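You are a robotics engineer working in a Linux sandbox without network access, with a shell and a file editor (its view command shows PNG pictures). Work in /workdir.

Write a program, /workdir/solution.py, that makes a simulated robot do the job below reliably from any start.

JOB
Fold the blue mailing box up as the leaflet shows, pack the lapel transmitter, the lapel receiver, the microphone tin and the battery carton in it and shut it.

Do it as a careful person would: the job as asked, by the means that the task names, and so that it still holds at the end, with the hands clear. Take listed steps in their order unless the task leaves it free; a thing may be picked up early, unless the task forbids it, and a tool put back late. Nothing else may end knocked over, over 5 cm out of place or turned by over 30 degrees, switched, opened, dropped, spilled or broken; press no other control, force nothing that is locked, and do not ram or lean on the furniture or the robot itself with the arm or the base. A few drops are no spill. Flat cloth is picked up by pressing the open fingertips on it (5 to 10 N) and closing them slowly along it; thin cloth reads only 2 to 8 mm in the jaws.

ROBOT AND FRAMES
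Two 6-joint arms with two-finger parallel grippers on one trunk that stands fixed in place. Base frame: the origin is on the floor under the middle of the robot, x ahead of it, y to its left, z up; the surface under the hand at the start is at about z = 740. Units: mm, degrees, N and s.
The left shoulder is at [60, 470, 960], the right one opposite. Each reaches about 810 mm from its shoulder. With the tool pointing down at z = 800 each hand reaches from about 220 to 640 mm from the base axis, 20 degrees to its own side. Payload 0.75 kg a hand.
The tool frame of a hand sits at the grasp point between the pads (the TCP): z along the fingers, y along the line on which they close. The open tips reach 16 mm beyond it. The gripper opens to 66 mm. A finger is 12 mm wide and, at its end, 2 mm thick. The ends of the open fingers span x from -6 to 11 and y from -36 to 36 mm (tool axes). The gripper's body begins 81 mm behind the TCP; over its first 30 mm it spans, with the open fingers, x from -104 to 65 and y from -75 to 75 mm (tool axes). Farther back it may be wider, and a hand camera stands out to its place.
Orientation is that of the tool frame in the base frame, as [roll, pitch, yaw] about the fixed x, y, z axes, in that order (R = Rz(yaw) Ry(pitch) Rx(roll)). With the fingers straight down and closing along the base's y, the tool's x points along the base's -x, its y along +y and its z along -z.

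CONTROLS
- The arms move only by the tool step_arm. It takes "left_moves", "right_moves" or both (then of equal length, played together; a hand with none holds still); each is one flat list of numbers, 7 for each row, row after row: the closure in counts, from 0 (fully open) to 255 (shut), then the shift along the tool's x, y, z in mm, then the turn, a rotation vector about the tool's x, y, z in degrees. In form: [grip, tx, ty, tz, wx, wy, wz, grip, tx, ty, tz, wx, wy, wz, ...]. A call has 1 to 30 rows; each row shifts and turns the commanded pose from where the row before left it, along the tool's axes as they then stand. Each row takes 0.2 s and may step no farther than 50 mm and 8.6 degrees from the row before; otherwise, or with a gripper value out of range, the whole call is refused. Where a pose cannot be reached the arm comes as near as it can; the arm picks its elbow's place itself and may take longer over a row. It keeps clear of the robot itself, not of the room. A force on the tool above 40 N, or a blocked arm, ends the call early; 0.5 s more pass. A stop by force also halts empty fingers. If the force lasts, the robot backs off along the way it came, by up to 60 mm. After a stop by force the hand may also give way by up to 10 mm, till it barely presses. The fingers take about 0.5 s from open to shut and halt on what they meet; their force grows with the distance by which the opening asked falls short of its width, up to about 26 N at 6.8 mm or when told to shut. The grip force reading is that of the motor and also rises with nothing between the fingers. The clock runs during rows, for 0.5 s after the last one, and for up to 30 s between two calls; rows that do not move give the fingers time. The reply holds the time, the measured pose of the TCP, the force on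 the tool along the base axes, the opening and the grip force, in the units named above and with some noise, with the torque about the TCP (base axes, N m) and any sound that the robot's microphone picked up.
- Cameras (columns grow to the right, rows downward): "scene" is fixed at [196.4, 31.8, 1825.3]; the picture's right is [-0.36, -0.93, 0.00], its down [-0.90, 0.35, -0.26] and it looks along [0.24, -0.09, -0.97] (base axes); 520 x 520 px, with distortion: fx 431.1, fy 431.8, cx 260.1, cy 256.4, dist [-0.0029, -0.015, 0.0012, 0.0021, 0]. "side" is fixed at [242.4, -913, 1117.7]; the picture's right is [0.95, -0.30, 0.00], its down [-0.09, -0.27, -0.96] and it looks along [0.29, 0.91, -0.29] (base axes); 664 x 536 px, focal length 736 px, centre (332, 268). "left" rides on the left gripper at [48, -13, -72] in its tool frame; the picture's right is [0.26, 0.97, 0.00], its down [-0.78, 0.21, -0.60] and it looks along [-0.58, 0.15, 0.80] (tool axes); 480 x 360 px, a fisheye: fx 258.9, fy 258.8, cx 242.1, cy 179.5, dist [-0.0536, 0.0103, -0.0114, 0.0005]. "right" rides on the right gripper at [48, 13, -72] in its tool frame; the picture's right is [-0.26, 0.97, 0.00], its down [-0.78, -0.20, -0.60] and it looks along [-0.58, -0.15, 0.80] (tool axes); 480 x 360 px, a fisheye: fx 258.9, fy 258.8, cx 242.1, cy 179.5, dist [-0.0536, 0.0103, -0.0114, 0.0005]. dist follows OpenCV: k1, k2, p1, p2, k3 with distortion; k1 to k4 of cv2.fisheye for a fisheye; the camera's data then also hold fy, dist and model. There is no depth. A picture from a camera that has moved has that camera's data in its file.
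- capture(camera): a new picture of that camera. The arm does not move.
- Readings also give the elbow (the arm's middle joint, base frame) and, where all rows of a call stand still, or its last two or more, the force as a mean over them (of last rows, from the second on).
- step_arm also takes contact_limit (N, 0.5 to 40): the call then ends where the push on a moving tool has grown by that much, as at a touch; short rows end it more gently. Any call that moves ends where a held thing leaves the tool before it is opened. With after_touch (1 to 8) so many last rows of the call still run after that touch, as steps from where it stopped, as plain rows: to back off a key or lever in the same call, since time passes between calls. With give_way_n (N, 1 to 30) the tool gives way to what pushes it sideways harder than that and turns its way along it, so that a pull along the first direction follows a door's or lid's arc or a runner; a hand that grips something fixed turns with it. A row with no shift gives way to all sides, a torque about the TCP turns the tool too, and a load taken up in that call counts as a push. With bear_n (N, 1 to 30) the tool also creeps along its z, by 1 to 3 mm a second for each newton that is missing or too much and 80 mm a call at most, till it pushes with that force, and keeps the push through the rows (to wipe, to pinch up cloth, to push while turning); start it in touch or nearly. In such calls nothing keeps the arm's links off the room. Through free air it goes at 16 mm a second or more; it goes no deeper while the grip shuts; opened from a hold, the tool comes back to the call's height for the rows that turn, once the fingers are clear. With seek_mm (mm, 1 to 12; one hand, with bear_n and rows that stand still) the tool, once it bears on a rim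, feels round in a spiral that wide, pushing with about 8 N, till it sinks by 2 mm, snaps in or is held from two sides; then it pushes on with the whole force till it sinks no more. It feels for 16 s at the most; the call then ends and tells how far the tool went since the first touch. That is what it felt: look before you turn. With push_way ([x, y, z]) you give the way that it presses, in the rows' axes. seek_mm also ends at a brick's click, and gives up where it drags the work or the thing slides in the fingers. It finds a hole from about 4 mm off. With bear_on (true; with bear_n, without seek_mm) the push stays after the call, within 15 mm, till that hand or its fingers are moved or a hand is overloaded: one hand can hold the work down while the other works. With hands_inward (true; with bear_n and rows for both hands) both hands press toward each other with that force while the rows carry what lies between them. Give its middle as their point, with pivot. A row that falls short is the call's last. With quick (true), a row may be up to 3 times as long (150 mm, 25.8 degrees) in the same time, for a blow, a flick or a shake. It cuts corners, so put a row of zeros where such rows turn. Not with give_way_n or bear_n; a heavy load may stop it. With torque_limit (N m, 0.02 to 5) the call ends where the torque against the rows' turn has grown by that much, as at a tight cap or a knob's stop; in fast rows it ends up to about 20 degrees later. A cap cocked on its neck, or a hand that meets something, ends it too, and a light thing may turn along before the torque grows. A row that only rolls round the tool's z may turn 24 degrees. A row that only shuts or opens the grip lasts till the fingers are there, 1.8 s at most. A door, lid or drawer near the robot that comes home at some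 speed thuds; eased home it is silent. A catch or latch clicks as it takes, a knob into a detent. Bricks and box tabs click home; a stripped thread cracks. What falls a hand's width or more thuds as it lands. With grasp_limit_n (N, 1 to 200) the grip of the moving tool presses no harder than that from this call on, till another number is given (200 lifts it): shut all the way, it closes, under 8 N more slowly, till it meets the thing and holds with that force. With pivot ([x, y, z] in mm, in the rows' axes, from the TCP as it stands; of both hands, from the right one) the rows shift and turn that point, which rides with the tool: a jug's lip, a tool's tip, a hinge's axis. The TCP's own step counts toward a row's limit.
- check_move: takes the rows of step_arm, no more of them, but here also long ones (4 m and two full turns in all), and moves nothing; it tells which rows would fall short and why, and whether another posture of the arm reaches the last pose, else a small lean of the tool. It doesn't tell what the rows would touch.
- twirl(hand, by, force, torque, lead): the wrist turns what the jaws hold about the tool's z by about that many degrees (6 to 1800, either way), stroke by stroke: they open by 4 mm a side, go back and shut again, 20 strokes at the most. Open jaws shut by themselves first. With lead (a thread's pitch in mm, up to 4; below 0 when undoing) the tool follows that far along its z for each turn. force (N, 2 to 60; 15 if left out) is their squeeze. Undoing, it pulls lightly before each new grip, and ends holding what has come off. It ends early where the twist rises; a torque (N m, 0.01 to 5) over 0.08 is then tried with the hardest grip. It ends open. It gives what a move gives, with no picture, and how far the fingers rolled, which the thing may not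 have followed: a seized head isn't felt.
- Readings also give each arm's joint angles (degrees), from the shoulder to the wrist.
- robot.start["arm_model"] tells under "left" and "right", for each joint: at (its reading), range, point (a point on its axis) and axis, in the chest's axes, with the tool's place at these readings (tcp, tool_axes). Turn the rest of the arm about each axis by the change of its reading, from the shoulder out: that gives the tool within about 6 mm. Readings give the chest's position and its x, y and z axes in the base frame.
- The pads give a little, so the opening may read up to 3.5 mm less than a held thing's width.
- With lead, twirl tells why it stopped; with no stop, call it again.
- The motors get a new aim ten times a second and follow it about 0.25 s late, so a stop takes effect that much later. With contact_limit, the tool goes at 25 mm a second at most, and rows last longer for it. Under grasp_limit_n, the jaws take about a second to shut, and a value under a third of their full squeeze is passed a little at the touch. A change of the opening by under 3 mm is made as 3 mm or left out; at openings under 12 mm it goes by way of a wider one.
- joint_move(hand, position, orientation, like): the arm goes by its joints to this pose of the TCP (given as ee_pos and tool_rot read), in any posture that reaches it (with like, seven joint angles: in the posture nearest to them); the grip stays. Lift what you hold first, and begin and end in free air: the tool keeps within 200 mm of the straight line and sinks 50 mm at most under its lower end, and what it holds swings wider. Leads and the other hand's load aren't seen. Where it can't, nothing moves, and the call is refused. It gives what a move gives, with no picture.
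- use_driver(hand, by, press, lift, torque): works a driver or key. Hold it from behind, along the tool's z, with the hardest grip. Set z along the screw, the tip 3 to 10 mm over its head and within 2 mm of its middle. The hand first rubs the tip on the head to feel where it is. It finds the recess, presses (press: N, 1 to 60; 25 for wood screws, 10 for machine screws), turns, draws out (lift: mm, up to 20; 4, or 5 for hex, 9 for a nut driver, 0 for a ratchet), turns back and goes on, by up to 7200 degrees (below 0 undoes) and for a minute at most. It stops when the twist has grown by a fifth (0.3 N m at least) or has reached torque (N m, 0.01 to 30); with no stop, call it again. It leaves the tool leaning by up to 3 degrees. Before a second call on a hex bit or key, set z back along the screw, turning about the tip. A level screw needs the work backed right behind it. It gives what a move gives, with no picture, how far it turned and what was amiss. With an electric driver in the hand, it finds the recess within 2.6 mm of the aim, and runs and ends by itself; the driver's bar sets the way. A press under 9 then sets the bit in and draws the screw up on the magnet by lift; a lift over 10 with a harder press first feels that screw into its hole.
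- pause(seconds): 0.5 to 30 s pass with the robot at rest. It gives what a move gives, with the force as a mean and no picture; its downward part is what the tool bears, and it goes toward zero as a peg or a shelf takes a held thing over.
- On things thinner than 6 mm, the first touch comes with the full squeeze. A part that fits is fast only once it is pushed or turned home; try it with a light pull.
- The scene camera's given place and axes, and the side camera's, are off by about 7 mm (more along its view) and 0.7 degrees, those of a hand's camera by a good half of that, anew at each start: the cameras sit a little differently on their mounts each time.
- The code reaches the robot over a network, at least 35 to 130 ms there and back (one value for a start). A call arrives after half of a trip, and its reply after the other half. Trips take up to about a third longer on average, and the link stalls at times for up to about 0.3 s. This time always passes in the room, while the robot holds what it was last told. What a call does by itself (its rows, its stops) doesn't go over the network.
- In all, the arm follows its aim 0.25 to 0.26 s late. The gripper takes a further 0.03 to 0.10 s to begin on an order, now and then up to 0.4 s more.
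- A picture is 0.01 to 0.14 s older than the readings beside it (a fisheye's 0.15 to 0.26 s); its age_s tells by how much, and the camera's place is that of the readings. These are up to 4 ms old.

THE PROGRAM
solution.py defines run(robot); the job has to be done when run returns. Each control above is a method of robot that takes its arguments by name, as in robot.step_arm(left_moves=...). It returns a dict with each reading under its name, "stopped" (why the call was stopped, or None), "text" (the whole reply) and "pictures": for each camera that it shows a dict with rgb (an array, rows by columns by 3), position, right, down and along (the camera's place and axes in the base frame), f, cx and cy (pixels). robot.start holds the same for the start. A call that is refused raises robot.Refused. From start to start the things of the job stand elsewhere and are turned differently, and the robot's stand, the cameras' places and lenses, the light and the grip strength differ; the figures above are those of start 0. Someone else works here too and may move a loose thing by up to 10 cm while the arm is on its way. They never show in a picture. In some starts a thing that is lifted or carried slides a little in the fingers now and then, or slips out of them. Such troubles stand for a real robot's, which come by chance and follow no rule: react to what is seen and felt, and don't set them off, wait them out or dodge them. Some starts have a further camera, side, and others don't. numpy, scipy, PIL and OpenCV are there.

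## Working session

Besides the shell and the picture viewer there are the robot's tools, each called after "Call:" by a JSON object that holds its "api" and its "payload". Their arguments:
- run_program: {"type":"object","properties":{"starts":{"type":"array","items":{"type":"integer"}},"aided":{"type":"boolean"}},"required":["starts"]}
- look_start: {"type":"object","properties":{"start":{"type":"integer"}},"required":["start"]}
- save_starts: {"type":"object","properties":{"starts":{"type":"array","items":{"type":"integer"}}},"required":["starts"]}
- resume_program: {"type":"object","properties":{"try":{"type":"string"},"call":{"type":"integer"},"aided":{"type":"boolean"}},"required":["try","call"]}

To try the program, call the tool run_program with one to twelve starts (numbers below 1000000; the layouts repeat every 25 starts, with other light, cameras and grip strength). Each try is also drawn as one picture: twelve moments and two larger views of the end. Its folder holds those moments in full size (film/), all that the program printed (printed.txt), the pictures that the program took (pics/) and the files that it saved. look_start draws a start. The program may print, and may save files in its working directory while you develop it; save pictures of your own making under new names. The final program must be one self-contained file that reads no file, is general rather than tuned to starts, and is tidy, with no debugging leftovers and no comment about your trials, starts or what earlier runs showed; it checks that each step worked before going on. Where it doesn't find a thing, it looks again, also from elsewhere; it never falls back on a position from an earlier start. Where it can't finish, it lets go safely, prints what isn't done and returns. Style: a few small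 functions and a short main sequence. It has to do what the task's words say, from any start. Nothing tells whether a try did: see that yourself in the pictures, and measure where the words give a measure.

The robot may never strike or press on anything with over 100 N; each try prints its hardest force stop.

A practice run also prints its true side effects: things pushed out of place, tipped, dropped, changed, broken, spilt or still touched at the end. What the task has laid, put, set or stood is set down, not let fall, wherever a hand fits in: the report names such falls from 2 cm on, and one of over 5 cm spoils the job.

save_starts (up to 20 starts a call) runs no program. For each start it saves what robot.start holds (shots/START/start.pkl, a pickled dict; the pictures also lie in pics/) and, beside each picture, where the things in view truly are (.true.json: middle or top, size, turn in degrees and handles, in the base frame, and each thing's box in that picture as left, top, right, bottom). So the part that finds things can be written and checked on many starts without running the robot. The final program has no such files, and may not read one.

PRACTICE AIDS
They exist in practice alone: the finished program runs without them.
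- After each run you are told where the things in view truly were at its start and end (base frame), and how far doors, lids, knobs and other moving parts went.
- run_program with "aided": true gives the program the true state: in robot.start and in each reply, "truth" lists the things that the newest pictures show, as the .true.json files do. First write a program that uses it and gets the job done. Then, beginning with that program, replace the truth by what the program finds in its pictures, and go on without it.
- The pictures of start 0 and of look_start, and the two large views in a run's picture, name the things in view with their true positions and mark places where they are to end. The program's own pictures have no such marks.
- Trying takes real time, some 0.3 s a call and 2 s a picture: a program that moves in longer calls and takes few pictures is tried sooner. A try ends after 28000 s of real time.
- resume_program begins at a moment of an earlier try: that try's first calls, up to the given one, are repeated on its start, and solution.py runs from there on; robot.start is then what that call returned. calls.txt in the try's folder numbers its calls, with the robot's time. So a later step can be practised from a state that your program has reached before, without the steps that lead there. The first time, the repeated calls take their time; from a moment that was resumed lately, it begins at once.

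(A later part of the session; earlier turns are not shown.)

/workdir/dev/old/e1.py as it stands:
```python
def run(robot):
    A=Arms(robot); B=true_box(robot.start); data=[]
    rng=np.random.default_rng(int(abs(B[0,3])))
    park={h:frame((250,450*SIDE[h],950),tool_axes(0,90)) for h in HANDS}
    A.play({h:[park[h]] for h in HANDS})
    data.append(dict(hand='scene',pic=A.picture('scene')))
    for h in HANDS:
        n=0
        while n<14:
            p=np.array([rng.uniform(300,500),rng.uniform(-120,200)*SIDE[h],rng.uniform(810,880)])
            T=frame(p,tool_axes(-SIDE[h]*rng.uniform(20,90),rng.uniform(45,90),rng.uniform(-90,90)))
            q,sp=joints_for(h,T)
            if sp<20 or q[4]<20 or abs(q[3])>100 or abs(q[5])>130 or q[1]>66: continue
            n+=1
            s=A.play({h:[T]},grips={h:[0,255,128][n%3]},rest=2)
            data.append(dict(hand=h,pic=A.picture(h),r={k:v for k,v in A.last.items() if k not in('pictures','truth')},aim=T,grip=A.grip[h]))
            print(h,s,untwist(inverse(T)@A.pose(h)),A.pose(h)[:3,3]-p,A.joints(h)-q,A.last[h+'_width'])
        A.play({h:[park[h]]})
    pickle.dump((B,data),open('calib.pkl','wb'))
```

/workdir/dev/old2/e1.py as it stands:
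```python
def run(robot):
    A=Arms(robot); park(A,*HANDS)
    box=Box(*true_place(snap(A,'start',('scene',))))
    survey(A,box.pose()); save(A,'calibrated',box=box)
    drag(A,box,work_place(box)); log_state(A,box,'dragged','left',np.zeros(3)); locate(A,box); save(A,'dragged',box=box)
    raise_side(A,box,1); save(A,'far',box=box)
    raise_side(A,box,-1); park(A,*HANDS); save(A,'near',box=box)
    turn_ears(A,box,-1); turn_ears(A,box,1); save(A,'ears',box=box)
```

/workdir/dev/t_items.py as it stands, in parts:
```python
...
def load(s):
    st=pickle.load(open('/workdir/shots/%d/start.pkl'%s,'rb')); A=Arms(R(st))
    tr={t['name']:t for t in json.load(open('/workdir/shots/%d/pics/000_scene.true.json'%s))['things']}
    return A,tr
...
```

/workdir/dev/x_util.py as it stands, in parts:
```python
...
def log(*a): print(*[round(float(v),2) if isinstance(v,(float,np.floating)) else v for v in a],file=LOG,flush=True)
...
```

View /workdir/runs/136_start178/film.png

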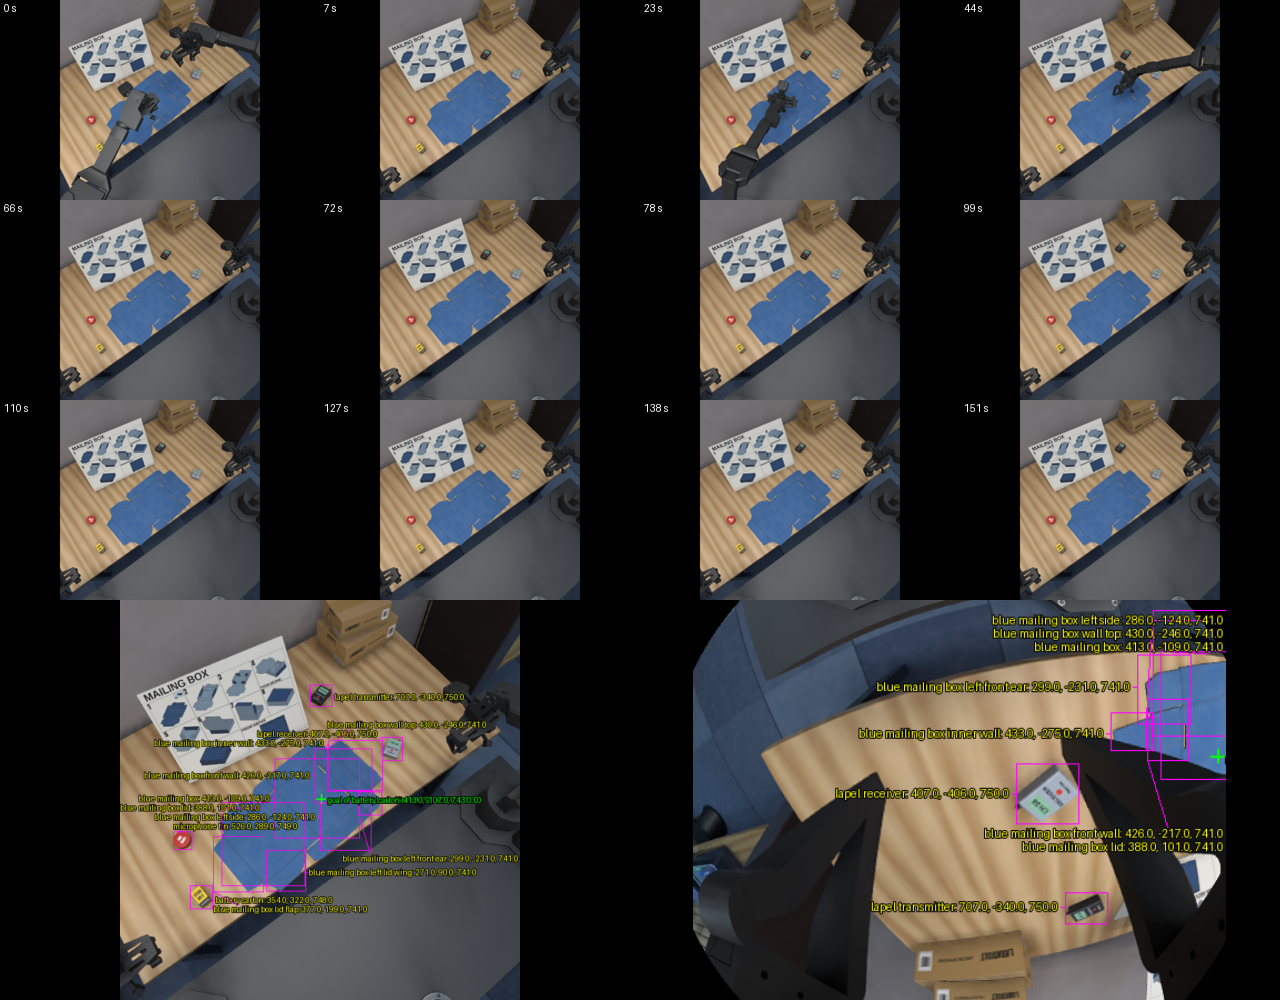

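```bash
cd /workdir; cat dev/p2_see.py; cat dev/t_items.py | head -60; cat dev/e1.py; cat dev/e6.py
```

```text
# ---------------------------------------------------------------- pictures

def true_camera(pic, errors):
    if pic['name'] in HANDS:
        return correction(pic['name'], pic['joints'], errors) @ pic['given'] @ twist(errors[9:15])
    return pic['given'] @ twist(errors)


def clear_of_arms(arms, pic):
    """The mask of a picture's pixels that the robot doesn't hide."""
    rows, columns = np.indices(pic['rgb'].shape[:2])
    free = (np.hypot(columns - pic['cx'], rows - pic['cy']) < pic['f'] * 1.02).astype(np.uint8)
    for h, arm in arms.arm.items():
        hand = apply(arms.pose(h), hand_points(arms.width(h)))
        for points, radius in [(hand[:-len(BODY)], 4)] if h == pic['name'] else [(hand, 14), (arm_balls(h, arm.posture), 44)]:
            points = points[apply(inverse(pic['camera']), points)[:, 2] > radius]
            sizes = pic['f'] * radius / np.linalg.norm(points - pic['camera'][:3, 3], axis=1)
            for (u, v), size in zip(project(pic, pic['camera'], points), sizes):
                cv2.circle(free, (int(u), int(v)), int(size) + 1, 0, -1)
    return free > 0


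TABLE_POINTS = block((270, 600), (-520, 520), (TABLE, TABLE))


def colour_masks(arms, pic):
    """Sorts the pixels by their tint against that of the table's wood, whatever the light."""
    free = clear_of_arms(arms, pic)
    v = np.log(cv2.GaussianBlur(pic['rgb'].astype(np.float32), (0, 0), 0.6) + 8)
    table = sample(v * free[..., None], project(pic, pic['camera'], TABLE_POINTS[None]))[0]
    table = table[(table[:, 0] - table[:, 2] > 0.15) & (table[:, 0] > 4.2)]
    if len(table) > 40:
        arms.wood[pic['name']] = np.median(table, axis=0)
    v -= arms.wood.get(pic['name'], (5.1, 4.9, 4.65))
    red, blue, light = v[..., 0] - v[..., 1], v[..., 2] - v[..., 1], v[..., :2].mean(axis=2)
    wood = (np.abs(red) < 0.14) & (-0.24 < blue) & (blue < 0.16) & (light > -0.85)
    card = (red < -0.36) & (blue > 0.42)
    masks = {'wood': wood, 'card': card, 'thing': ~wood & ~card, 'red': red > 0.2, 'yellow': (blue < -0.3) & (light > -0.3),
             'green': (red < -0.31) & (blue < 0.27) & (light > -0.7), 'black': ~card & (light < -0.65),
             'grey': ~card & (red < -0.12) & (blue > 0.18) & (light > -0.55), 'seen': free}
    return {name: (mask & free).astype(np.float32) for name, mask in masks.items()}


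def look(arms, name='scene'):
    """A new picture, with its camera's true pose and its colours sorted."""
    pic = dict(arms.robot.capture(camera=name)['pictures'][name], name=name)
    pic['given'] = camera_pose(pic)
    if name in HANDS:
        pic['joints'] = arms.arm[name].angles(arms.last)
    pic['camera'] = true_camera(pic, arms.camera_errors[name])
    pic['colours'] = colour_masks(arms, pic)
    return pic


def sample(image, pixels):
    px = np.asarray(pixels, np.float32)
    return cv2.remap(image, px[..., 0], px[..., 1], cv2.INTER_LINEAR, borderMode=cv2.BORDER_CONSTANT)


class TopView:
    """A picture's colours, laid out on a patch of a level plane."""

    def __init__(self, pic, centre, span, mm, z=TABLE):
        self.eye, self.mm, self.z = pic['camera'][:3, 3], mm, z
        self.corner = np.asarray(centre[:2], float) - np.asarray(span) / 2
        grid = np.stack(np.meshgrid(*(np.arange(0, s, mm) for s in span), [z], indexing='ij'), -1)[:, :, 0]
        pixels = project(pic, pic['camera'], grid + np.r_[self.corner, 0])
        self.colour = {name: sample(mask, pixels) for name, mask in pic['colours'].items()}

    def draw(self, outlines, margin=0, around=None):
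        """The mask of some outlines, grown by a margin: on this view, or as a kernel around a point."""
        corner, shape = self.corner, self.colour['seen'].shape
        if around is not None:
            half = np.ceil((np.abs(np.concatenate(outlines) - around).max(axis=0) + margin) / self.mm).astype(int) + 1
            corner, shape = around - half * self.mm, 2 * half + 1
        mask = np.zeros(shape, np.uint8)
        for outline in outlines:
            points = np.round((outline - corner)[:, ::-1] / self.mm * 8).astype(np.int32)
            cv2.fillPoly(mask, [points], 1, shift=3)
            if margin:
                cv2.polylines(mask, [points], True, 1, int(2 * margin / self.mm), shift=3)
        return mask.astype(np.float32)

    def card(self):
        """The card's mask, without the blue floor beyond the table."""
        wood = cv2.morphologyEx((self.colour['wood'] > 0.7).astype(np.uint8), cv2.MORPH_OPEN, np.ones((3, 3)))
        table = np.zeros(wood.shape, np.float32)
        if wood.any():
            cv2.fillConvexPoly(table, cv2.convexHull(cv2.findNonZero(wood)), 1)
        return self.colour['card'] * table

    def peak(self, scores):
        """The highest score and its place."""
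        return scores.max(), self.corner + self.mm * np.array(np.unravel_index(scores.argmax(), scores.shape))


def summed(image, kernel):
    return cv2.filter2D(image, -1, kernel, borderType=cv2.BORDER_CONSTANT)


# ---------------------------------------------------------------- seeing the box

def outline_samples(spacing=7.0):
    """Points along the panels' borders: panel, place on the blank, and direction of the border."""
    names, points, along = [], [], []
    for name, (_, _, _, outline) in PANELS.items():
        corners = np.array(outline, float)
        for a, b in zip(corners, np.roll(corners, -1, axis=0)):
            n = max(1, int(np.linalg.norm(b - a) / spacing))
            for k in range(n):
                names.append(name)
                points.append(a + (b - a) * (k + 0.5) / n)
                along.append(unit(b - a))
    return np.array([list(PANELS).index(n) for n in names]), np.array(points), np.array(along)


EDGE_PANEL, EDGE_POINT, EDGE_ALONG = outline_samples()


def edge_points(folds):
    """The borders' points in the box's frame, their directions, and the step from there to the card's face."""
    T = np.array(list(panel_frames(folds).values()))[EDGE_PANEL]
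    half = T[:, :3, 2] * CARD / 2
    return (np.einsum('nij,nj->ni', T[:, :3, :2], EDGE_POINT) + T[:, :3, 3] + half,
            np.einsum('nij,nj->ni', T[:, :3, :2], EDGE_ALONG), half)


def silhouette(pic, camera, folds):
    """The box's mask in a picture, with the camera given in the box's frame."""
    h, w = pic['rgb'].shape[:2]
    mask = np.zeros((h * 2, w * 2), np.uint8)
    for name, T in panel_frames(folds).items():
        corners = np.array(PANELS[name][3], float)
        border = np.concatenate([np.linspace(a, b, 10, endpoint=False) for a, b in zip(corners, np.roll(corners, -1, 0))])
        for z in (0, CARD):
            px = project(pic, camera, apply(T, np.c_[border, np.full(len(border), z)]))
            cv2.fillPoly(mask, [np.round(np.clip(px * 2 + 0.5, -5000, 5000) * 8).astype(np.int32)], 1, shift=3)
    return cv2.resize(mask.astype(np.float32), (w, h), interpolation=cv2.INTER_AREA)


def match_edges(pic, camera, folds, reach):
    """For the points of the box's silhouette: where card turns to wood within reach of them.
    Gives their numbers, the face they lie on, the picture's normals and the pixels found."""
    middle, along, half = edge_points(folds)
    px = project(pic, camera, middle)
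    tangent = project(pic, camera, middle + along) - px
    normal = np.c_[tangent[:, 1], -tangent[:, 0]] / (np.linalg.norm(tangent, axis=1, keepdims=True) + 1e-9)
    face = np.sum((project(pic, camera, middle + half) - px) * normal, axis=1)
    mask = silhouette(pic, camera, folds)
    probe = (np.abs(face)[:, None] + np.array([2.0, 4.0, 7.0]))[..., None] * normal[:, None]
    ahead, behind = sample(mask, px[:, None] + probe), sample(mask, px[:, None] - probe)
    out = np.where(ahead.max(1) < 0.3, 1, 0) - np.where(behind.max(1) < 0.3, 1, 0)
    normal = normal * out[:, None]
    start = px + np.abs(face)[:, None] * normal
    steps = np.arange(-reach - 4, reach + 4.01, 0.5)
    across = start[:, None] + steps[None, :, None] * normal[:, None]
    card, wood = (sample(pic['colours'][name], across) > 0.5 for name in ('card', 'wood'))
    red = sample(pic['rgb'][..., 0].astype(np.float32), across)
    edge = card[:, :-14] & card[:, 2:-12] & wood[:, 12:-2] & wood[:, 14:]
    rise = np.where(edge, red[:, 9:-5] - red[:, 5:-9], 0) * np.exp(-0.5 * (steps[7:-7] / (0.8 * reach + 1))**2)
    best = rise.argmax(axis=1)
    good = np.flatnonzero((out != 0) & (rise.max(axis=1) > 8) & (apply(inverse(camera), middle)[:, 2] > 25))
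    window = red[good[:, None], best[good, None] + np.arange(15)]
    low, high = window[:, :3].mean(1, keepdims=True), window[:, -3:].mean(1, keepdims=True)
    share = np.clip((window - low) / np.maximum(high - low, 1), 0, 1)
    offset = steps[best[good] + 14] + 0.25 - 0.5 * share.sum(axis=1)
    return good, np.sign(face * out)[good], normal[good], start[good] + offset[:, None] * normal[good]


def edge_errors(pic, camera, folds, match):
    good, face, normal, found = match
    middle, _, half = edge_points(folds) if folds else FLAT_EDGES
    return np.sum((project(pic, camera, middle[good] + face[:, None] * half[good]) - found) * normal, axis=1)


FLAT_EDGES = edge_points({})


def fit_edges(views, x, reaches):
    """Fits unknowns x, each in units of its likely size, to the box's edges. A view is a picture, the
    numbers of its unknowns, and a function of them that gives the camera in the box's frame and the folds.
    Gives the unknowns, and for each view the errors that are left, in pixels."""
    for reach in reaches:
        matches = [match_edges(pic, *model(x[own]), reach) for pic, own, model in views]
        for _ in range(2):
            stiffness, pull, left = 0.5 * np.eye(len(x)), 0.5 * x, []
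            for (pic, own, model), match in zip(views, matches):
                errors = edge_errors(pic, *model(x[own]), match)
                slopes = np.array([edge_errors(pic, *model(x[own] + step), match) - errors
                                   for step in 0.01 * np.eye(len(own))]) / 0.01
                weighted = slopes / (1 + (errors / max(0.7, reach / 4))**2)
                stiffness[np.ix_(own, own)] += weighted @ slopes.T
                pull[own] += weighted @ errors
                left.append(errors)
            x = x - np.linalg.solve(stiffness, pull)
    return x, left


def search_box(pic, box, yaws, states=({},)):
    """Notes the place and the folds, among these yaws and states, with which the box covers most card and least wood."""
    view = TopView(pic, (450, 0), (800, 1300), 3.0)
    evidence, found = view.card() - view.colour['wood'], []
    for yaw, state in product(yaws, states):
        folds = {**box.folds, **state}
        kernel = view.draw(box.outlines(view.eye, folds, np.r_[box.place[:2], yaw]), around=box.place[:2])
        score, place = view.peak(summed(evidence, kernel))
        found.append((score, np.r_[place, yaw], folds))
    _, box.place, box.folds = max(found, key=lambda f: f[0])


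def fit_box(pic, box):
    """Refines the box's place by its edges. Gives the angles that its folds seem to have."""
    start, names = box.place.copy(), list(box.folds)

    def model(v):
        return (inverse(box.pose(start + v[:3] * (10, 10, 3))) @ pic['camera'],
                {name: box.folds[name] + 6 * change for name, change in zip(names, v[3:])})
    x, (errors,) = fit_edges([(pic, np.arange(3 + len(names)), model)], np.zeros(3 + len(names)), (6, 4, 2))
    if np.sum(np.abs(errors) < 1) < 25:
        raise Trouble('the box cannot be made out')
    box.place = start + x[:3] * (10, 10, 3)
    return model(x)[1]


def locate(arms, box, states=({},)):
    """Finds the box anew with the scene camera. Gives that picture."""
    pic = look(arms)
    search_box(pic, box, box.place[2] + np.arange(-30, 31, 3), states)
    fit_box(pic, box)
    return pic


def find_blank(arms):
    park(arms)
    pic, box = look(arms), Box((400, 0, 0), 1)
    search_box(pic, box, np.arange(-180, 180, 3))
    if abs(box.place[2]) > 90:
        box = Box((*box.place[:2], wrap(box.place[2] + 180)), -1)
    fit_box(pic, box)
    return box


def still_covered(pic, box, panel):
    """Of the table that a panel should have left bare, the share that card still covers."""
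    view = TopView(pic, box.place, (600, 900), 2.0)
    flat = box.outlines(view.eye, {})[list(PANELS).index(panel)]
    bare = view.draw([flat]) * (1 - view.draw(box.outlines(view.eye, box.folds), 6))
    card, wood = np.sum(bare * view.card()), np.sum(bare * view.colour['wood'])
    return card / max(card + wood, 30)
import glob,json,pickle,sys,os
src=''.join(open(f).read() for f in sorted(glob.glob('/workdir/dev/p[0-9]*.py'))); exec(src)
np.set_printoptions(precision=2,suppress=True,linewidth=200)
class R:
    def __init__(s,st): s.start=st
    def capture(s,camera): return s.start
def load(s):
    st=pickle.load(open('/workdir/shots/%d/start.pkl'%s,'rb')); A=Arms(R(st))
    tr={t['name']:t for t in json.load(open('/workdir/shots/%d/pics/000_scene.true.json'%s))['things']}
    return A,tr
def crop(pic,c,span=110,mm=1.0,z=750):
    X,Y=np.meshgrid(np.arange(c[0]+span/2,c[0]-span/2,-mm),np.arange(c[1]+span/2,c[1]-span/2,-mm),indexing='ij')
    return sample(pic['rgb'],project(pic,pic['camera'],np.stack([X,Y,np.full_like(X,z)],-1)))
STARTS=sorted(int(os.path.basename(d)) for d in glob.glob('/workdir/shots/*'))
if __name__=='__main__':
    from PIL import Image
    sc=[0]; _m=match_item
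    def match_item(*a):
        r=_m(*a); sc[0]=r[0]; return r
    ims=[]
    for s in STARTS:
        A,tr=load(s); pic=look(A); out=[]
        for it in microphone_set():
            t=tr.get(it.name); ok=spot_item(pic,it)
            px=project(pic,pic['camera'],np.array([t['centre']])) if t else None
            vis=t and sample(pic['colours']['seen'],px[None])[0,0]>0.5
            e=np.linalg.norm(it.place[:2]-t['centre'][:2]) if ok and t else -1
            if vis and (sc[0]<0.72 or e>22) or (not vis and ok and (e>22 or e<0)):
                out.append('%s %.2f e%d%s'%(it.name.split()[1],sc[0],e,'' if vis else ' hidden'))
                if t: im=crop(pic,t['centre']); cv2.putText(im,str(s),(2,12),0,0.45,(255,255,255)); ims.append(im)
        if out: print(s,*out,sep=' | ')
    ims+=[ims[0]*0]*(-len(ims)%8)
    Image.fromarray(np.vstack([np.hstack(ims[i:i+8]) for i in range(0,len(ims),8)])).save('/tmp/m.png')
VERBOSE[0]=0
def _placed(r,A,item,goal,*a,**k):
    t=TRUTH.get(item.name); b=TRUTH.get('box'); box=STATE['box']
    if t and b and 'floor' in k: log('  placed off',np.round((np.array(t['centre'][:2])-b['centre'][:2])-(goal[:2]-box.place[:2])))
hook('carry',_placed)
hook('carry',before=lambda A,item,goal,*a,**k:0 if 'floor' in k else log('  to',goal[:2].astype(int)))
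hook('nudge',before=lambda A,box,item,shift:log('  NUDGE',item.place,shift[:2]))
def _n(r,A,box,item,shift):
    A.robot.capture(camera='scene'); log('  nudged',shift[:2],'lag',A.lag('left'),'now',TRUTH.get(item.name,{}).get('centre'),TRUTH.get(item.name,{}).get('tilt'),TRUTH['box']['centre'],TRUTH['box']['yaw'])
hook('nudge',_n,before=lambda A,box,item,shift:log('  nudge from',item.place,TRUTH.get(item.name,{}).get('centre')))
def drop_at(A,box,item,x,y,h):
    """dev: let the item fall at a place of the box frame"""
    hand,slope,start=hover_over(A,item)
    goal=np.r_[apply(box.pose(),(x,y,0))[:2],h]; end=grip_pose(hand,goal,slope)
    A.move({hand:[Mark(start@frame((0,0,-b)),width=min(OPEN,item.width+20)) for b in (70,25,0)]},step=14,rest=1)
    A.move({hand:Mark(start,width=0)},rest=6,grasp_limit_n=20)
    A.travel({hand:Mark(frame(68*UP)@end)},clear=start[2,3]+68,rest=1)
    log('held',A.width(hand)); A.move({hand:Mark(frame(68*UP)@end,width=OPEN)},rest=3,grasp_limit_n=200); item.place=None; park(A)
    A.robot.capture(camera='scene'); t=TRUTH.get(item.name,{}); log('dropped at',apply(inverse(box.pose()),t.get('centre',(0,0,0))),t.get('yaw'),t.get('tilt'))
def run(robot):
    exec(open('/workdir/dev/POINT').read(),dict(globals(),robot=robot))
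```

```bash
cd /workdir; cat > /tmp/t178b.py <<'E'
import json
from PIL import Image
exec(open('/workdir/solution.py').read())
def lp(path):
    d=json.load(open(path+'.json')); d['rgb']=np.array(Image.open(path+'.png').convert('RGB')); return d
d=lp('/workdir/runs/136_start178/pics/067_scene'); print({k:v for k,v in d.items() if k!='rgb'})
E
python3 /tmp/t178b.py; cat dev/x_util.py | head -120; cat dev/x_lift.py
```

```text
{'position': [76.0, 133.2, 1783.9], 'right': [-0.5713, -0.8207, 0.0], 'down': [-0.761, 0.5297, -0.3746], 'along': [0.3075, -0.214, -0.9272], 'f': 475.9, 'cx': 260.1, 'cy': 256.4, 'fy': 476.7, 'dist': [-0.0029, -0.015, 0.0012, 0.0021, 0], 'model': 'radial', 'age_s': 0.093}


# ================================================================ DEV ONLY
import pickle, os, time, functools, json, traceback
FLOG=open("forces.txt","a")
np.set_printoptions(precision=1,suppress=True,linewidth=200)
SHORT={'left':'L','right':'R','front':'F','back':'B','wall':'w','lid wing':'wing','inner':'in','lid flap':'flap',' ':''}
LOG=open('log.txt','a'); TRUTH={}; BASE=[0]; STATE={}; VERBOSE=[1]
def truth(r): return {t['name'].replace('blue mailing box','box').replace('box ',''):t for t in r.get('truth',[])}
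def short(k):
    for a,b in SHORT.items(): k=k.replace(a,b)
    return k
def angles(t=None):
    t=TRUTH if t is None else t; b=t.get('box',{})
    return '%s %s%s '%(b.get('centre',[0])[:2],b.get('yaw'),' tilt %s'%b['tilt'] if b.get('tilt') else '')+' '.join('%s=%d'%(short(k),round(v['now'])) for k,v in sorted(t.items()) if 'now' in v and abs(v['now'])>1.5)
def log(*a): print(*[round(float(v),2) if isinstance(v,(float,np.floating)) else v for v in a],file=LOG,flush=True)
def ncall(A): return BASE[0]+A.robot._n-1
class Spy:
    def __init__(s,r): s.__dict__['r']=r
    def __getattr__(s,k): return getattr(s.r,k)
    def capture(s,**kw):
        r=s.r.capture(**kw); t=truth(r)
        if kw['camera']=='scene': TRUTH.clear()
        TRUTH.update(t); return r
    def step_arm(s,**kw):
        r=s.r.step_arm(**kw)
        fn=[f.name for f in traceback.extract_stack()[:-1] if f.name not in('send','play','move','_wmove','travel','g','logged','attempt','run','<module>','resume')][-3:]
        print(json.dumps([BASE[0]+s.r._n-1,fn,[h+'_moves' in kw for h in HANDS]]+[[np.round(r[h+'_contact_force'],1).tolist(),np.round(STATE['A'].arm[h].push,1).tolist() if 'A' in STATE else 0,r[h+'_joint angles'],r[h+'_width'],np.round((STATE['A'].arm[h].pose(r)-STATE['A'].arm[h].meant)[:3,3],1).tolist() if 'A' in STATE else 0] for h in HANDS]),file=FLOG,flush=True)
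        odd={k:v for k,v in r.items() if k not in STD and not k.startswith(('left_','right_')) and 'joints allow' not in k}
        if odd or r['stopped']: log('!! call',BASE[0]+s.r._n-1,str(odd)[:110],str(r['stopped'])[:80])
        return r
STD=('stops so far','stopped','text','clock','chest position','chest axes','truth','pictures')
def true_place():
    t=TRUTH; b=t['box']; ys=[]
    for k,v in t.items():
        if k in('front wall','back wall') and 'axis' in v:
            a=np.degrees(np.arctan2(v['axis'][1],v['axis'][0])); ys.append(b['yaw']+(a-b['yaw']+90)%180-90)
    return np.r_[b['centre'][:2],wrap(2*np.mean(ys+[b['yaw']]))/2]
def hook(name,after=None,before=None):
    f=globals()[name]
    @functools.wraps(f)
    def g(*a,**k):
        if before: before(*a,**k)
        r=f(*a,**k)
        if after: after(r,*a,**k)
        return r
    globals()[name]=g
def snap(A,tag):
    A.robot.capture(camera='scene'); log('#',ncall(A),tag,angles())
def _fit(r,pic,box):
    if VERBOSE[0]: log('  fit',pic['name'],box.place,'err',box.place-true_place() if 'box' in TRUTH else '',' '.join('%s=%d'%(k,v) for k,v in r.items() if 'ear' not in k) if VERBOSE[0]>1 else '','|',angles() if VERBOSE[0]>1 else '')
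hook('fit_box',_fit)
hook('calibrate',lambda r,A,box,s:log('  calib',A.arm['left'].errors,A.arm['right'].errors,'place err',box.place-true_place() if 'box' in TRUTH else ''))
hook('still_covered',lambda r,pic,box,p:log('  covered',p,r) if r>0.05 else 0)
def _spot(r,pic,it,*a):
    t=TRUTH.get(it.name)
    if VERBOSE[0] or not r or STATE['score']<0.75 or (t and np.abs(it.place[:2]-t['centre'][:2]).max()>9): log('  spot',pic['name'],it.name.split()[1],'%.2f'%STATE['score'],it.place if r else 'NOT FOUND','err' if t and r else '',np.r_[it.place[:2]-t['centre'][:2],0 if it.round else wrap(2*(it.place[2]-t['yaw']-90))/2] if t and r else '')
hook('spot_item',_spot); hook('match_item',lambda r,*a:STATE.update(score=r[0]))
hook('check_held',before=lambda A,h,it:log('  held',A.width(h),A.last[h+'_grip_force']) if VERBOSE[0] else 0)
hook('drag',before=lambda A,box,goal:log('  drag',box.place,'->',goal) if VERBOSE[0] else STATE.update(drags=STATE.get('drags',0)+1))
def save(A,name,*rest):
    d={k:v for k,v in A.__dict__.items() if k not in('robot','last','surveys')}
    d['arm']={h:a.__dict__ for h,a in A.arm.items()}
    pickle.dump((d,STATE['box'].__dict__,[i.place for i in STATE['items']],ncall(A)),open('%s.pkl'%name,'wb'))
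def restore(robot,path):
    A=Arms.__new__(Arms); d,b,pl,BASE[0]=pickle.load(open('/workdir/runs/'+path+'.pkl','rb')); A.__dict__.update(d); A.robot,A.last,A.surveys=Spy(robot),robot.start,[]
    for h in HANDS: a=Arm.__new__(Arm); a.__dict__.update(d['arm'][h]); a.__dict__.setdefault('adrift',False); A.arm[h]=a
    if 'left_ee_pos' not in A.last: A.last=robot.pause(seconds=0.5)
    box=Box.__new__(Box); box.__dict__.update(b); items=microphone_set()
    for i,p in zip(items,pl): i.place=p
    STATE.update(box=box,items=items,A=A); A.__dict__.setdefault("holder",None); A.__dict__.setdefault("camera_errors",dict({h:A.arm[h].errors.copy() for h in HANDS},scene=d.get("scene_errors"))); return A,box,items
hook('plan',before=lambda box,items:STATE.update(box=box,items=items))
_attempt=attempt
def attempt(arms,step,*a):
    STATE['A']=arms
    if not isinstance(arms.robot,Spy): arms.robot=Spy(arms.robot)
    def logged(arms,*a):
        n=ncall(arms); t0=time.time()
        if 'box' in STATE: save(arms,'c%d'%n)
        log('>',n,step.__name__,*[getattr(x,'name',x) for x in a if not isinstance(x,(Box,list))])
        try: r=step(arms,*a)
        except Exception as e: log('TROUBLE',ncall(arms),repr(e)[:150],angles()); raise
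        log('< ok %ds d%d%s'%(time.time()-t0,STATE.pop('drags',0),STATE.pop('lifts','')),angles()); return r
    return _attempt(arms,logged,*a)
def resume(robot,path,first,last=99):
    A,box,items=restore(robot,path)
    try:
        for st in plan(box,items)[first:last]: attempt(A,*st[1:])
    except Trouble as e: log('GAVE UP',e)
    return A,box,items
WATCH={}
_move=Arms.move
def _wmove(s,paths,*a,**k):
    _move(s,paths,*a,**k)
    fn=[f.name for f in traceback.extract_stack()[:-1]][-1]
    if fn in WATCH:
        for c in WATCH[fn]: s.robot.capture(camera=c)
        log('#',ncall(s),fn,'w',[s.width(h) for h in paths],angles())
Arms.move=_wmove
def lidstate(A,box,tag):
    A.robot.capture(camera='scene'); t=TRUTH; g=lambda k:round(t[k]['now']) if k in t else -999
    B=inverse(box.pose()); out=[]
    for h in (box.lid_hand,box.front_hand):
        out+=['|',apply(B,apply(A.pose(h),(3.5,0,15))).round(),'e',(B[:3,:3]@(A.pose(h)-A.arm[h].meant)[:3,3]).round()]
    log(ncall(A),tag,'B/L/F',g('back wall'),g('lid'),g('lid flap'),'w',g('left lid wing'),g('right lid wing'),t['box']['centre'][:2],t['box'].get('tilt',''),'lidz',t.get('lid',{}).get('centre',[0,0,0])[2],*out)
def lidwatch(box,names,cams=()):
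    def m(s,paths,*a,**k):
        _move(s,paths,*a,**k); fn=traceback.extract_stack()[-2].name
        if fn in names:
            for c in cams: s.robot.capture(camera=c)
            lidstate(s,box,fn[:5])
    Arms.move=m
_h=heading_of; LIFT=[]; DETAIL=[0]
def heading_of(v):
    r=_h(v)
    if len(v)==2 and traceback.extract_stack()[-2].name=='lift_edge':
        x=''
        if DETAIL[0]:
            STATE['A'].robot.capture(camera='scene'); x='('+'/'.join('%.0f'%TRUTH[k]['now'] if k in TRUTH else '?' for k in DETAIL[0])+')'
        LIFT.append('%.0f,%.0f'%(r,np.linalg.norm(v))+x)
    return r
def _le(r,A,box,hand,crease,axes,tip,force):
    if DETAIL[0] or not r: log('  lift',force,'OK' if r else 'MISS',' '.join(LIFT))
    else: STATE['lifts']=STATE.get('lifts','')+' L%d'%len(LIFT)
    LIFT.clear()
hook('lift_edge',_le)
```

```bash
cd /workdir; cat dev/p3_calib.py
```

```text
# ---------------------------------------------------------------- calibration

ARM_ERROR_SIZES = np.r_[0.4, 0.5, 0.6, 1.0, 2.5, 3.5, 6, 6, 4, 3, 3, 4, 0.4, 0.4, 0.4]
SCENE_ERROR_SIZES = np.r_[4, 4, 8, 0.3, 0.3, 0.5]
PLACE_ERROR_SIZES = np.r_[30, 30, 3]
SURVEY_POSES = ((40, 200, 0, 55, 0), (60, 120, -25, 50, -60), (40, 130, 0, 80, -90),
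                (0, 100, 0, 50, 0), (40, 130, 0, 75, 90), (20, 150, 25, 50, 60))


def survey_pictures(arms, hand, box):
    """Pictures of the flat blank from a hand in several postures."""
    centre = np.minimum(apply(box.pose(), (0, 60, 0)), (440, np.inf, np.inf))
    s, heading, pics = SIDE[hand], bearing(hand, centre), []
    for back, height, turn, slope, roll in SURVEY_POSES:
        T = frame(centre + rot(UP, heading + s * turn) @ (-back, 0, height), tool_axes(heading + s * turn, slope, s * roll))
        while joints_for(hand, T)[1] < 25:
            T[:3, 3] -= rot(UP, heading) @ (10, 0, 0)
        while joints_for(hand, T)[0][4] < 14:
            T = turn_about(T[:3, 3], rot(UP, heading)[:, 1], 4) @ T
        arms.travel({hand: Mark(T, width=OPEN)}, clear=TABLE + 80, rest=2)
        pics.append(look(arms, hand))
    park(arms, hand)
    return pics


def calibrate(arms, box, surveys):
    """Fits both arms' joint offsets, the three cameras' mounts and the blank's places to the surveys."""
    sizes = np.r_[ARM_ERROR_SIZES, ARM_ERROR_SIZES, SCENE_ERROR_SIZES, np.tile(PLACE_ERROR_SIZES, len(surveys))]
    numbers = {'left': np.arange(15), 'right': np.arange(15, 30), 'scene': np.arange(30, 36)}

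    def view(pic, k, place):
        own = np.r_[numbers[pic['name']], 36 + 3 * k + np.arange(3)]
        return pic, own, lambda v: (
            inverse(box.pose(place + (v * sizes[own])[-3:])) @ true_camera(pic, (v * sizes[own])[:-3]), {})
    known = np.concatenate([arms.camera_errors[name] for name in numbers] + [np.zeros(3 * len(surveys))])
    x, left = fit_edges([view(pic, k, place) for k, (place, pics) in enumerate(surveys) for pic in pics],
                        known / sizes, (50, 40, 25, 12, 6, 3) if len(surveys) == 1 else (8, 3))
    x *= sizes
    names = [pic['name'] for _, pics in surveys for pic in pics]
    for name in numbers:
        errors = np.concatenate([e for e, n in zip(left, names) if n == name])
        if np.sum(np.abs(errors) < 1) < (60 if name == 'scene' else 250):
            raise Trouble('the %s camera does not agree with the blank' % name)
    for h, arm in arms.arm.items():
        arm.errors = x[numbers[h][:9]]
        arm.meant = arms.pose(h)
        arm.posture = arm.strained = arm.joints(arm.meant)
    arms.camera_errors = {name: x[own] for name, own in numbers.items()}
    arms.surveys = [(place + change, pics) for (place, pics), change in zip(surveys, x[36:].reshape(-1, 3))]
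    box.place = arms.surveys[-1][0].copy()


def survey(arms, box):
    """Learns where the hands and cameras truly are, with the flat blank as the gauge."""
    pics, place = [locate(arms, box)], box.place.copy()
    for hand in HANDS:
        pics += survey_pictures(arms, hand, box)
    locate(arms, box)
    if np.abs(box.place - place).max() > 2:
        raise Trouble('the blank was moved during the survey')
    calibrate(arms, box, arms.surveys + [(place, pics)])
```

```bash
cd /workdir; cp solution.py dev/final_v2.py; cat dev/e1.py | tail -5; ls dev; cat dev/mk.sh; dev/mk.sh dev/x_lift.py dev/e1.py; tail -5 solution.py
```

```text
    t=TRUTH.get(item.name); b=TRUTH.get('box'); box=STATE['box']
    if t and b and 'floor' in k: log('  placed off',np.round((np.array(t['centre'][:2])-b['centre'][:2])-(goal[:2]-box.place[:2])))
hook('carry',_placed)
hook('carry',before=lambda A,item,goal,*a,**k:0 if 'floor' in k else log('  to',goal[:2].astype(int)))
hook('nudge',before=lambda A,box,item,shift:log('  NUDGE',item.place,shift[:2]))
POINT
WHICH
base0.py
c1.py
cam0.py
e1.py
e2.py
e3.py
e4.py
e5.py
e6.py
e7.py
e8.py
ed.py
ends.py
final_v1.py
final_v2.py
fl.py
last.sh
lg.sh
lg2.sh
lg3.sh
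mk.sh
mont.py
old
old2
old3
old4
old5
old6
old7
old8
p0_core.py
p1_move.py
p2_see.py
p3_calib.py
p4_items.py
p5_fold.py
p6_shut.py
p7_main.py
pries.py
t_ba.py
t_ba2.py
t_cal2.py
t_calib.py
t_check.py
t_col.py
t_crop.py
t_dry.py
t_items.py
t_lay.py
t_outline.py
t_see.py
t_show.py
t_show2.py
t_sysid.py
t_sysid2.py
t_tint.py
t_top.py
x_ear.py
x_lift.py
x_pry.py
x_roll.py
x_tab.py
x_util.py
#!/bin/bash
cd /workdir; cat dev/p[0-9]*.py dev/x_util.py "$@" > solution.py; python3 -m py_compile solution.py
    t=TRUTH.get(item.name); b=TRUTH.get('box'); box=STATE['box']
    if t and b and 'floor' in k: log('  placed off',np.round((np.array(t['centre'][:2])-b['centre'][:2])-(goal[:2]-box.place[:2])))
hook('carry',_placed)
hook('carry',before=lambda A,item,goal,*a,**k:0 if 'floor' in k else log('  to',goal[:2].astype(int)))
hook('nudge',before=lambda A,box,item,shift:log('  NUDGE',item.place,shift[:2]))
```

```bash
cd /workdir; cat > dev/e9.py <<'E'
VERBOSE[0]=1
_plan=plan
def plan(box,items): return _plan(box,items)[:5]
_pg=plan_grip
def plan_grip(item):
    try: r=_pg(item)
    except Trouble: log('  NO GRIP',item.place,TRUTH.get(item.name)); raise
    log('  grip',item.place,r); return r
E
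dev/mk.sh dev/x_lift.py dev/e1.py dev/e9.py
```

```text
(no output)
```

Call:
{"api": "run_program", "payload": {"starts": [178], "aided": true}}

```text
start 178: the program ran to its end; ended at 162 s after 92 calls; force stops 0; side effects: none; picture: runs/137_start178/film.png
truly, at the start (base frame, mm): blue mailing box middle [413.0, -109.0, 741.0], turned 7.0 degrees; lapel transmitter middle [642.0, -336.0, 750.0], turned -158.0 degrees; blue mailing box inside top [413.0, -107.0, 743.0], turned 7.0 degrees; lapel receiver middle [407.0, -406.0, 750.0], turned -148.0 degrees; microphone tin middle [526.0, 289.0, 749.0], turned 114.0 degrees; battery carton middle [354.0, 322.0, 748.0], turned 98.0 degrees; blue mailing box wall top middle [430.0, -246.0, 741.0], turned to -0.0 degrees (shut 90.0, open 0.0); blue mailing box inner wall middle [433.0, -275.0, 741.0], turned to -0.0 degrees (shut 90.0, open 0.0); blue mailing box front wall middle [426.0, -217.0, 741.0], turned to -0.0 degrees (shut 90.0, open 0.0); blue mailing box left front ear middle [299.0, -231.0, 741.0], turned to -0.0 degrees (shut 90.0, open 0.0); blue mailing box left lid wing middle [271.0, 90.0, 741.0], turned to 0.0 degrees (shut 90.0, open 0.0); blue mailing box left back ear middle [274.0, -17.0, 741.0], turned to 0.0 degrees (shut 90.0, open 0.0); blue mailing box right front ear middle [553.0, -201.0, 741.0], turned to -0.0 degrees (shut 90.0, open 0.0); blue mailing box lid middle [388.0, 101.0, 741.0], turned to 0.0 degrees (shut 90.0, open 0.0); blue mailing box left side middle [286.0, -124.0, 741.0], turned to 0.0 degrees (shut 90.0, open 0.0); blue mailing box back wall middle [401.0, -1.0, 741.0], turned to -0.0 degrees (shut 90.0, open 0.0)
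truly, at the end (base frame, mm): blue mailing box middle [413.0, -109.0, 741.0], turned 7.0 degrees; lapel transmitter middle [520.0, -443.0, 750.0], turned -140.0 degrees; blue mailing box inside top [413.0, -107.0, 743.0], turned 7.0 degrees; lapel receiver middle [407.0, -406.0, 750.0], turned -148.0 degrees; microphone tin middle [422.0, 438.0, 749.0], turned 136.0 degrees; battery carton middle [522.0, 436.0, 748.0], turned 127.0 degrees; blue mailing box left front ear middle [299.0, -231.0, 741.0], turned to -0.0 degrees (shut 90.0, open 0.0); blue mailing box inner wall middle [433.0, -275.0, 741.0], turned to -0.0 degrees (shut 90.0, open 0.0); blue mailing box wall top middle [430.0, -246.0, 741.0], turned to -0.0 degrees (shut 90.0, open 0.0); blue mailing box lid flap middle [377.0, 199.0, 741.0], turned to 0.0 degrees (shut 90.0, open 0.0); blue mailing box front wall middle [426.0, -217.0, 741.0], turned to -0.0 degrees (shut 90.0, open 0.0); blue mailing box left side middle [286.0, -124.0, 741.0], turned to 0.0 degrees (shut 90.0, open 0.0); blue mailing box left lid wing middle [271.0, 90.0, 741.0], turned to 0.0 degrees (shut 90.0, open 0.0); blue mailing box lid middle [388.0, 101.0, 741.0], turned to 0.0 degrees (shut 90.0, open 0.0)
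truly, parts that move: blue mailing box wall top turns from 90 (shut) to 0 (open) degrees: -0 at the start, -0 to -0 on the way, -0 at the end; blue mailing box inner wall turns from 90 (shut) to 0 (open) degrees: -0 at the start, -0 to -0 on the way, -0 at the end; blue mailing box front wall turns from 90 (shut) to 0 (open) degrees: -0 at the start, -0 to -0 on the way, -0 at the end; blue mailing box left front ear turns from 90 (shut) to 0 (open) degrees: -0 at the start, -0 to -0 on the way, -0 at the end; blue mailing box left lid wing turns from 90 (shut) to 0 (open) degrees: 0 at the start, 0 to 0 on the way, 0 at the end; blue mailing box left back ear turns from 90 (shut) to 0 (open) degrees: 0 at the start, 0 to 0 on the way, 0 at the end; blue mailing box right front ear turns from 90 (shut) to 0 (open) degrees: -0 at the start, -0 to -0 on the way, -0 at the end; blue mailing box lid turns from 90 (shut) to 0 (open) degrees: 0 at the start, 0 to 0 on the way, 0 at the end
```

```bash
cd /workdir; cat runs/137_start178/log.txt | cut -c1-220; cat runs/137_start178/printed.txt; diff <(head -52 runs/137_start178/calls.txt) <(head -52 runs/136_start178/calls.txt)
```

```text
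> 0 find_blank
  fit scene [431.7 -99.    7.5] err [18.7 10.   0.6]  | 
< ok 2s d0 [413.0, -109.0] 7.0 
> 4 survey
  fit scene [431.7 -99.    7.5] err [18.7 10.   0.5]  | 
  fit scene [431.7 -99.    7.5] err [18.7 10.   0.5]  | 
  calib [-0.5 -0.1 -0.   1.  -0.1  4.6  1.9  1.9 -3.3] [-0.  -0.2 -0.   1.7 -0.  -0.9  7.  -2.8 -0.5] place err [5.  1.1 0. ]
< ok 22s d0 [413.0, -109.0] 7.0 
> 34 clear_away lapel transmitter
  spot scene transmitter 0.89 [ 645. -329.  117.] err [3. 7. 5.]
  spot scene receiver 0.89 [ 410. -401.  123.] err [3. 5. 1.]
  spot scene tin 0.97 [530. 290. -21.] err [4. 1. 0.]
  spot scene carton 0.80 [358. 322.  12.] err [4. 0. 4.]
  grip [ 645. -329.  117.] ['right', 60, 12]
  to [ 530 -440]
  grip [ 645. -329.  117.] ['right', 60, 12]
  spot right transmitter 0.96 [ 649. -331.  114.] err [7. 5. 2.]
  held 48.2 17.5
  held 48.2 17.1
  spot right transmitter 0.97 [ 527. -440.  132.] err [7. 3. 2.]
< ok 13s d0 [413.0, -109.0] 7.0 
> 55 clear_away lapel receiver
  spot scene transmitter 0.89 [ 522. -437.  132.] err [2. 6. 2.]
  spot scene receiver 0.89 [ 411. -403.  123.] err [4. 3. 1.]
  spot scene tin 0.97 [530. 290. -21.] err [4. 1. 0.]
  spot scene carton 0.80 [358. 322.  12.] err [4. 0. 4.]
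  grip [ 411. -403.  123.] ['right', 80, 0]
< ok 1s d0 [413.0, -109.0] 7.0 
> 56 clear_away microphone tin
  spot scene transmitter 0.89 [ 522. -437.  132.] err [2. 6. 2.]
  spot scene receiver 0.89 [ 411. -403.  120.] err [ 4.  3. -2.]
  spot scene tin 0.97 [531.  290.  -20.9] err [5. 1. 0.]
  spot scene carton 0.79 [358. 322.  12.] err [4. 0. 4.]
  grip [531.  290.  -20.9] ['left', 80, 0]
  to [430 440]
  grip [531.  290.  -20.9] ['left', 80, 0]
  spot left tin 0.97 [531.  290.  -20.9] err [5. 1. 0.]
  held 47.5 18.9
  held 47.5 19.1
  spot left tin 0.97 [427.  439.   -4.8] err [5. 1. 0.]
< ok 12s d0 [413.0, -109.0] 7.0 
> 74 clear_away battery carton
  spot scene transmitter 0.89 [ 522. -437.  132.] err [2. 6. 2.]
  spot scene receiver 0.89 [ 411. -403.  123.] err [4. 3. 1.]
  spot scene tin 0.98 [426.  440.   -4.7] err [4. 2. 0.]
  spot scene carton 0.80 [358. 322.  12.] err [4. 0. 4.]
  grip [358. 322.  12.] ['left', 80, 0]
  to [530 440]
  grip [358. 322.  12.] ['left', 80, 0]
  spot left carton 0.90 [358. 324.  12.] err [4. 2. 4.]
  held 30.7 18.7
  held 30.4 19.0
  spot left carton 0.93 [526. 439.  39.] err [4. 3. 2.]
< ok 11s d0 [413.0, -109.0] 7.0 
5,52c5,52
< 5 6.7 s capture
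< 6 11.5 s step_arm
< 7 11.6 s capture
< 8 14.5 s step_arm
< 9 14.6 s capture
< 10 18.4 s step_arm
< 11 18.4 s capture
< 12 23.0 s step_arm
< 13 23.1 s capture
< 14 27.6 s step_arm
< 15 27.7 s capture
< 16 31.1 s step_arm
< 17 31.1 s capture
< 18 35.9 s step_arm
< 19 36.8 s joint_move
< 20 41.4 s step_arm
< 21 41.4 s capture
< 22 44.4 s step_arm
< 23 44.5 s capture
< 24 48.2 s step_arm
< 25 48.3 s capture
< 26 52.9 s step_arm
< 27 52.9 s capture
< 28 57.5 s step_arm
< 29 57.5 s capture
< 30 60.9 s step_arm
< 31 61.0 s capture
< 32 65.4 s step_arm
< 33 66.1 s joint_move
< 34 66.2 s capture
< 35 70.3 s step_arm
< 36 71.0 s joint_move
< 37 71.8 s joint_move
< 38 71.8 s capture
< 39 72.9 s capture
< 40 75.9 s step_arm
< 41 76.0 s capture
< 42 78.5 s step_arm
< 43 79.3 s joint_move
< 44 84.0 s step_arm
< 45 84.0 s capture
< 46 86.9 s step_arm
< 47 89.5 s step_arm
< 48 92.3 s step_arm
< 49 94.0 s step_arm
< 50 95.2 s step_arm
< 51 97.3 s step_arm
< 52 99.1 s step_arm
---
> 5 6.6 s capture
> 6 11.4 s step_arm
> 7 11.4 s capture
> 8 14.4 s step_arm
> 9 14.4 s capture
> 10 18.2 s step_arm
> 11 18.3 s capture
> 12 22.9 s step_arm
> 13 22.9 s capture
> 14 27.5 s step_arm
> 15 27.6 s capture
> 16 30.9 s step_arm
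> 17 31.0 s capture
> 18 35.8 s step_arm
> 19 36.5 s joint_move
> 20 41.1 s step_arm
> 21 41.1 s capture
> 22 44.1 s step_arm
> 23 44.2 s capture
> 24 48.0 s step_arm
> 25 48.0 s capture
> 26 52.6 s step_arm
> 27 52.6 s capture
> 28 57.2 s step_arm
> 29 57.3 s capture
> 30 60.7 s step_arm
> 31 60.8 s capture
> 32 65.2 s step_arm
> 33 65.9 s joint_move
> 34 66.0 s capture
> 35 70.0 s step_arm
> 36 70.7 s joint_move
> 37 71.5 s joint_move
> 38 71.5 s capture
> 39 72.5 s capture
> 40 75.5 s step_arm
> 41 75.6 s capture
> 42 78.2 s step_arm
> 43 78.9 s joint_move
> 44 83.6 s step_arm
> 45 83.6 s capture
> 46 86.5 s step_arm
> 47 87.9 s step_arm
> 48 90.5 s step_arm
> 49 91.2 s joint_move
> 50 94.6 s step_arm
> 51 98.8 s step_arm
> 52 99.5 s joint_move
```

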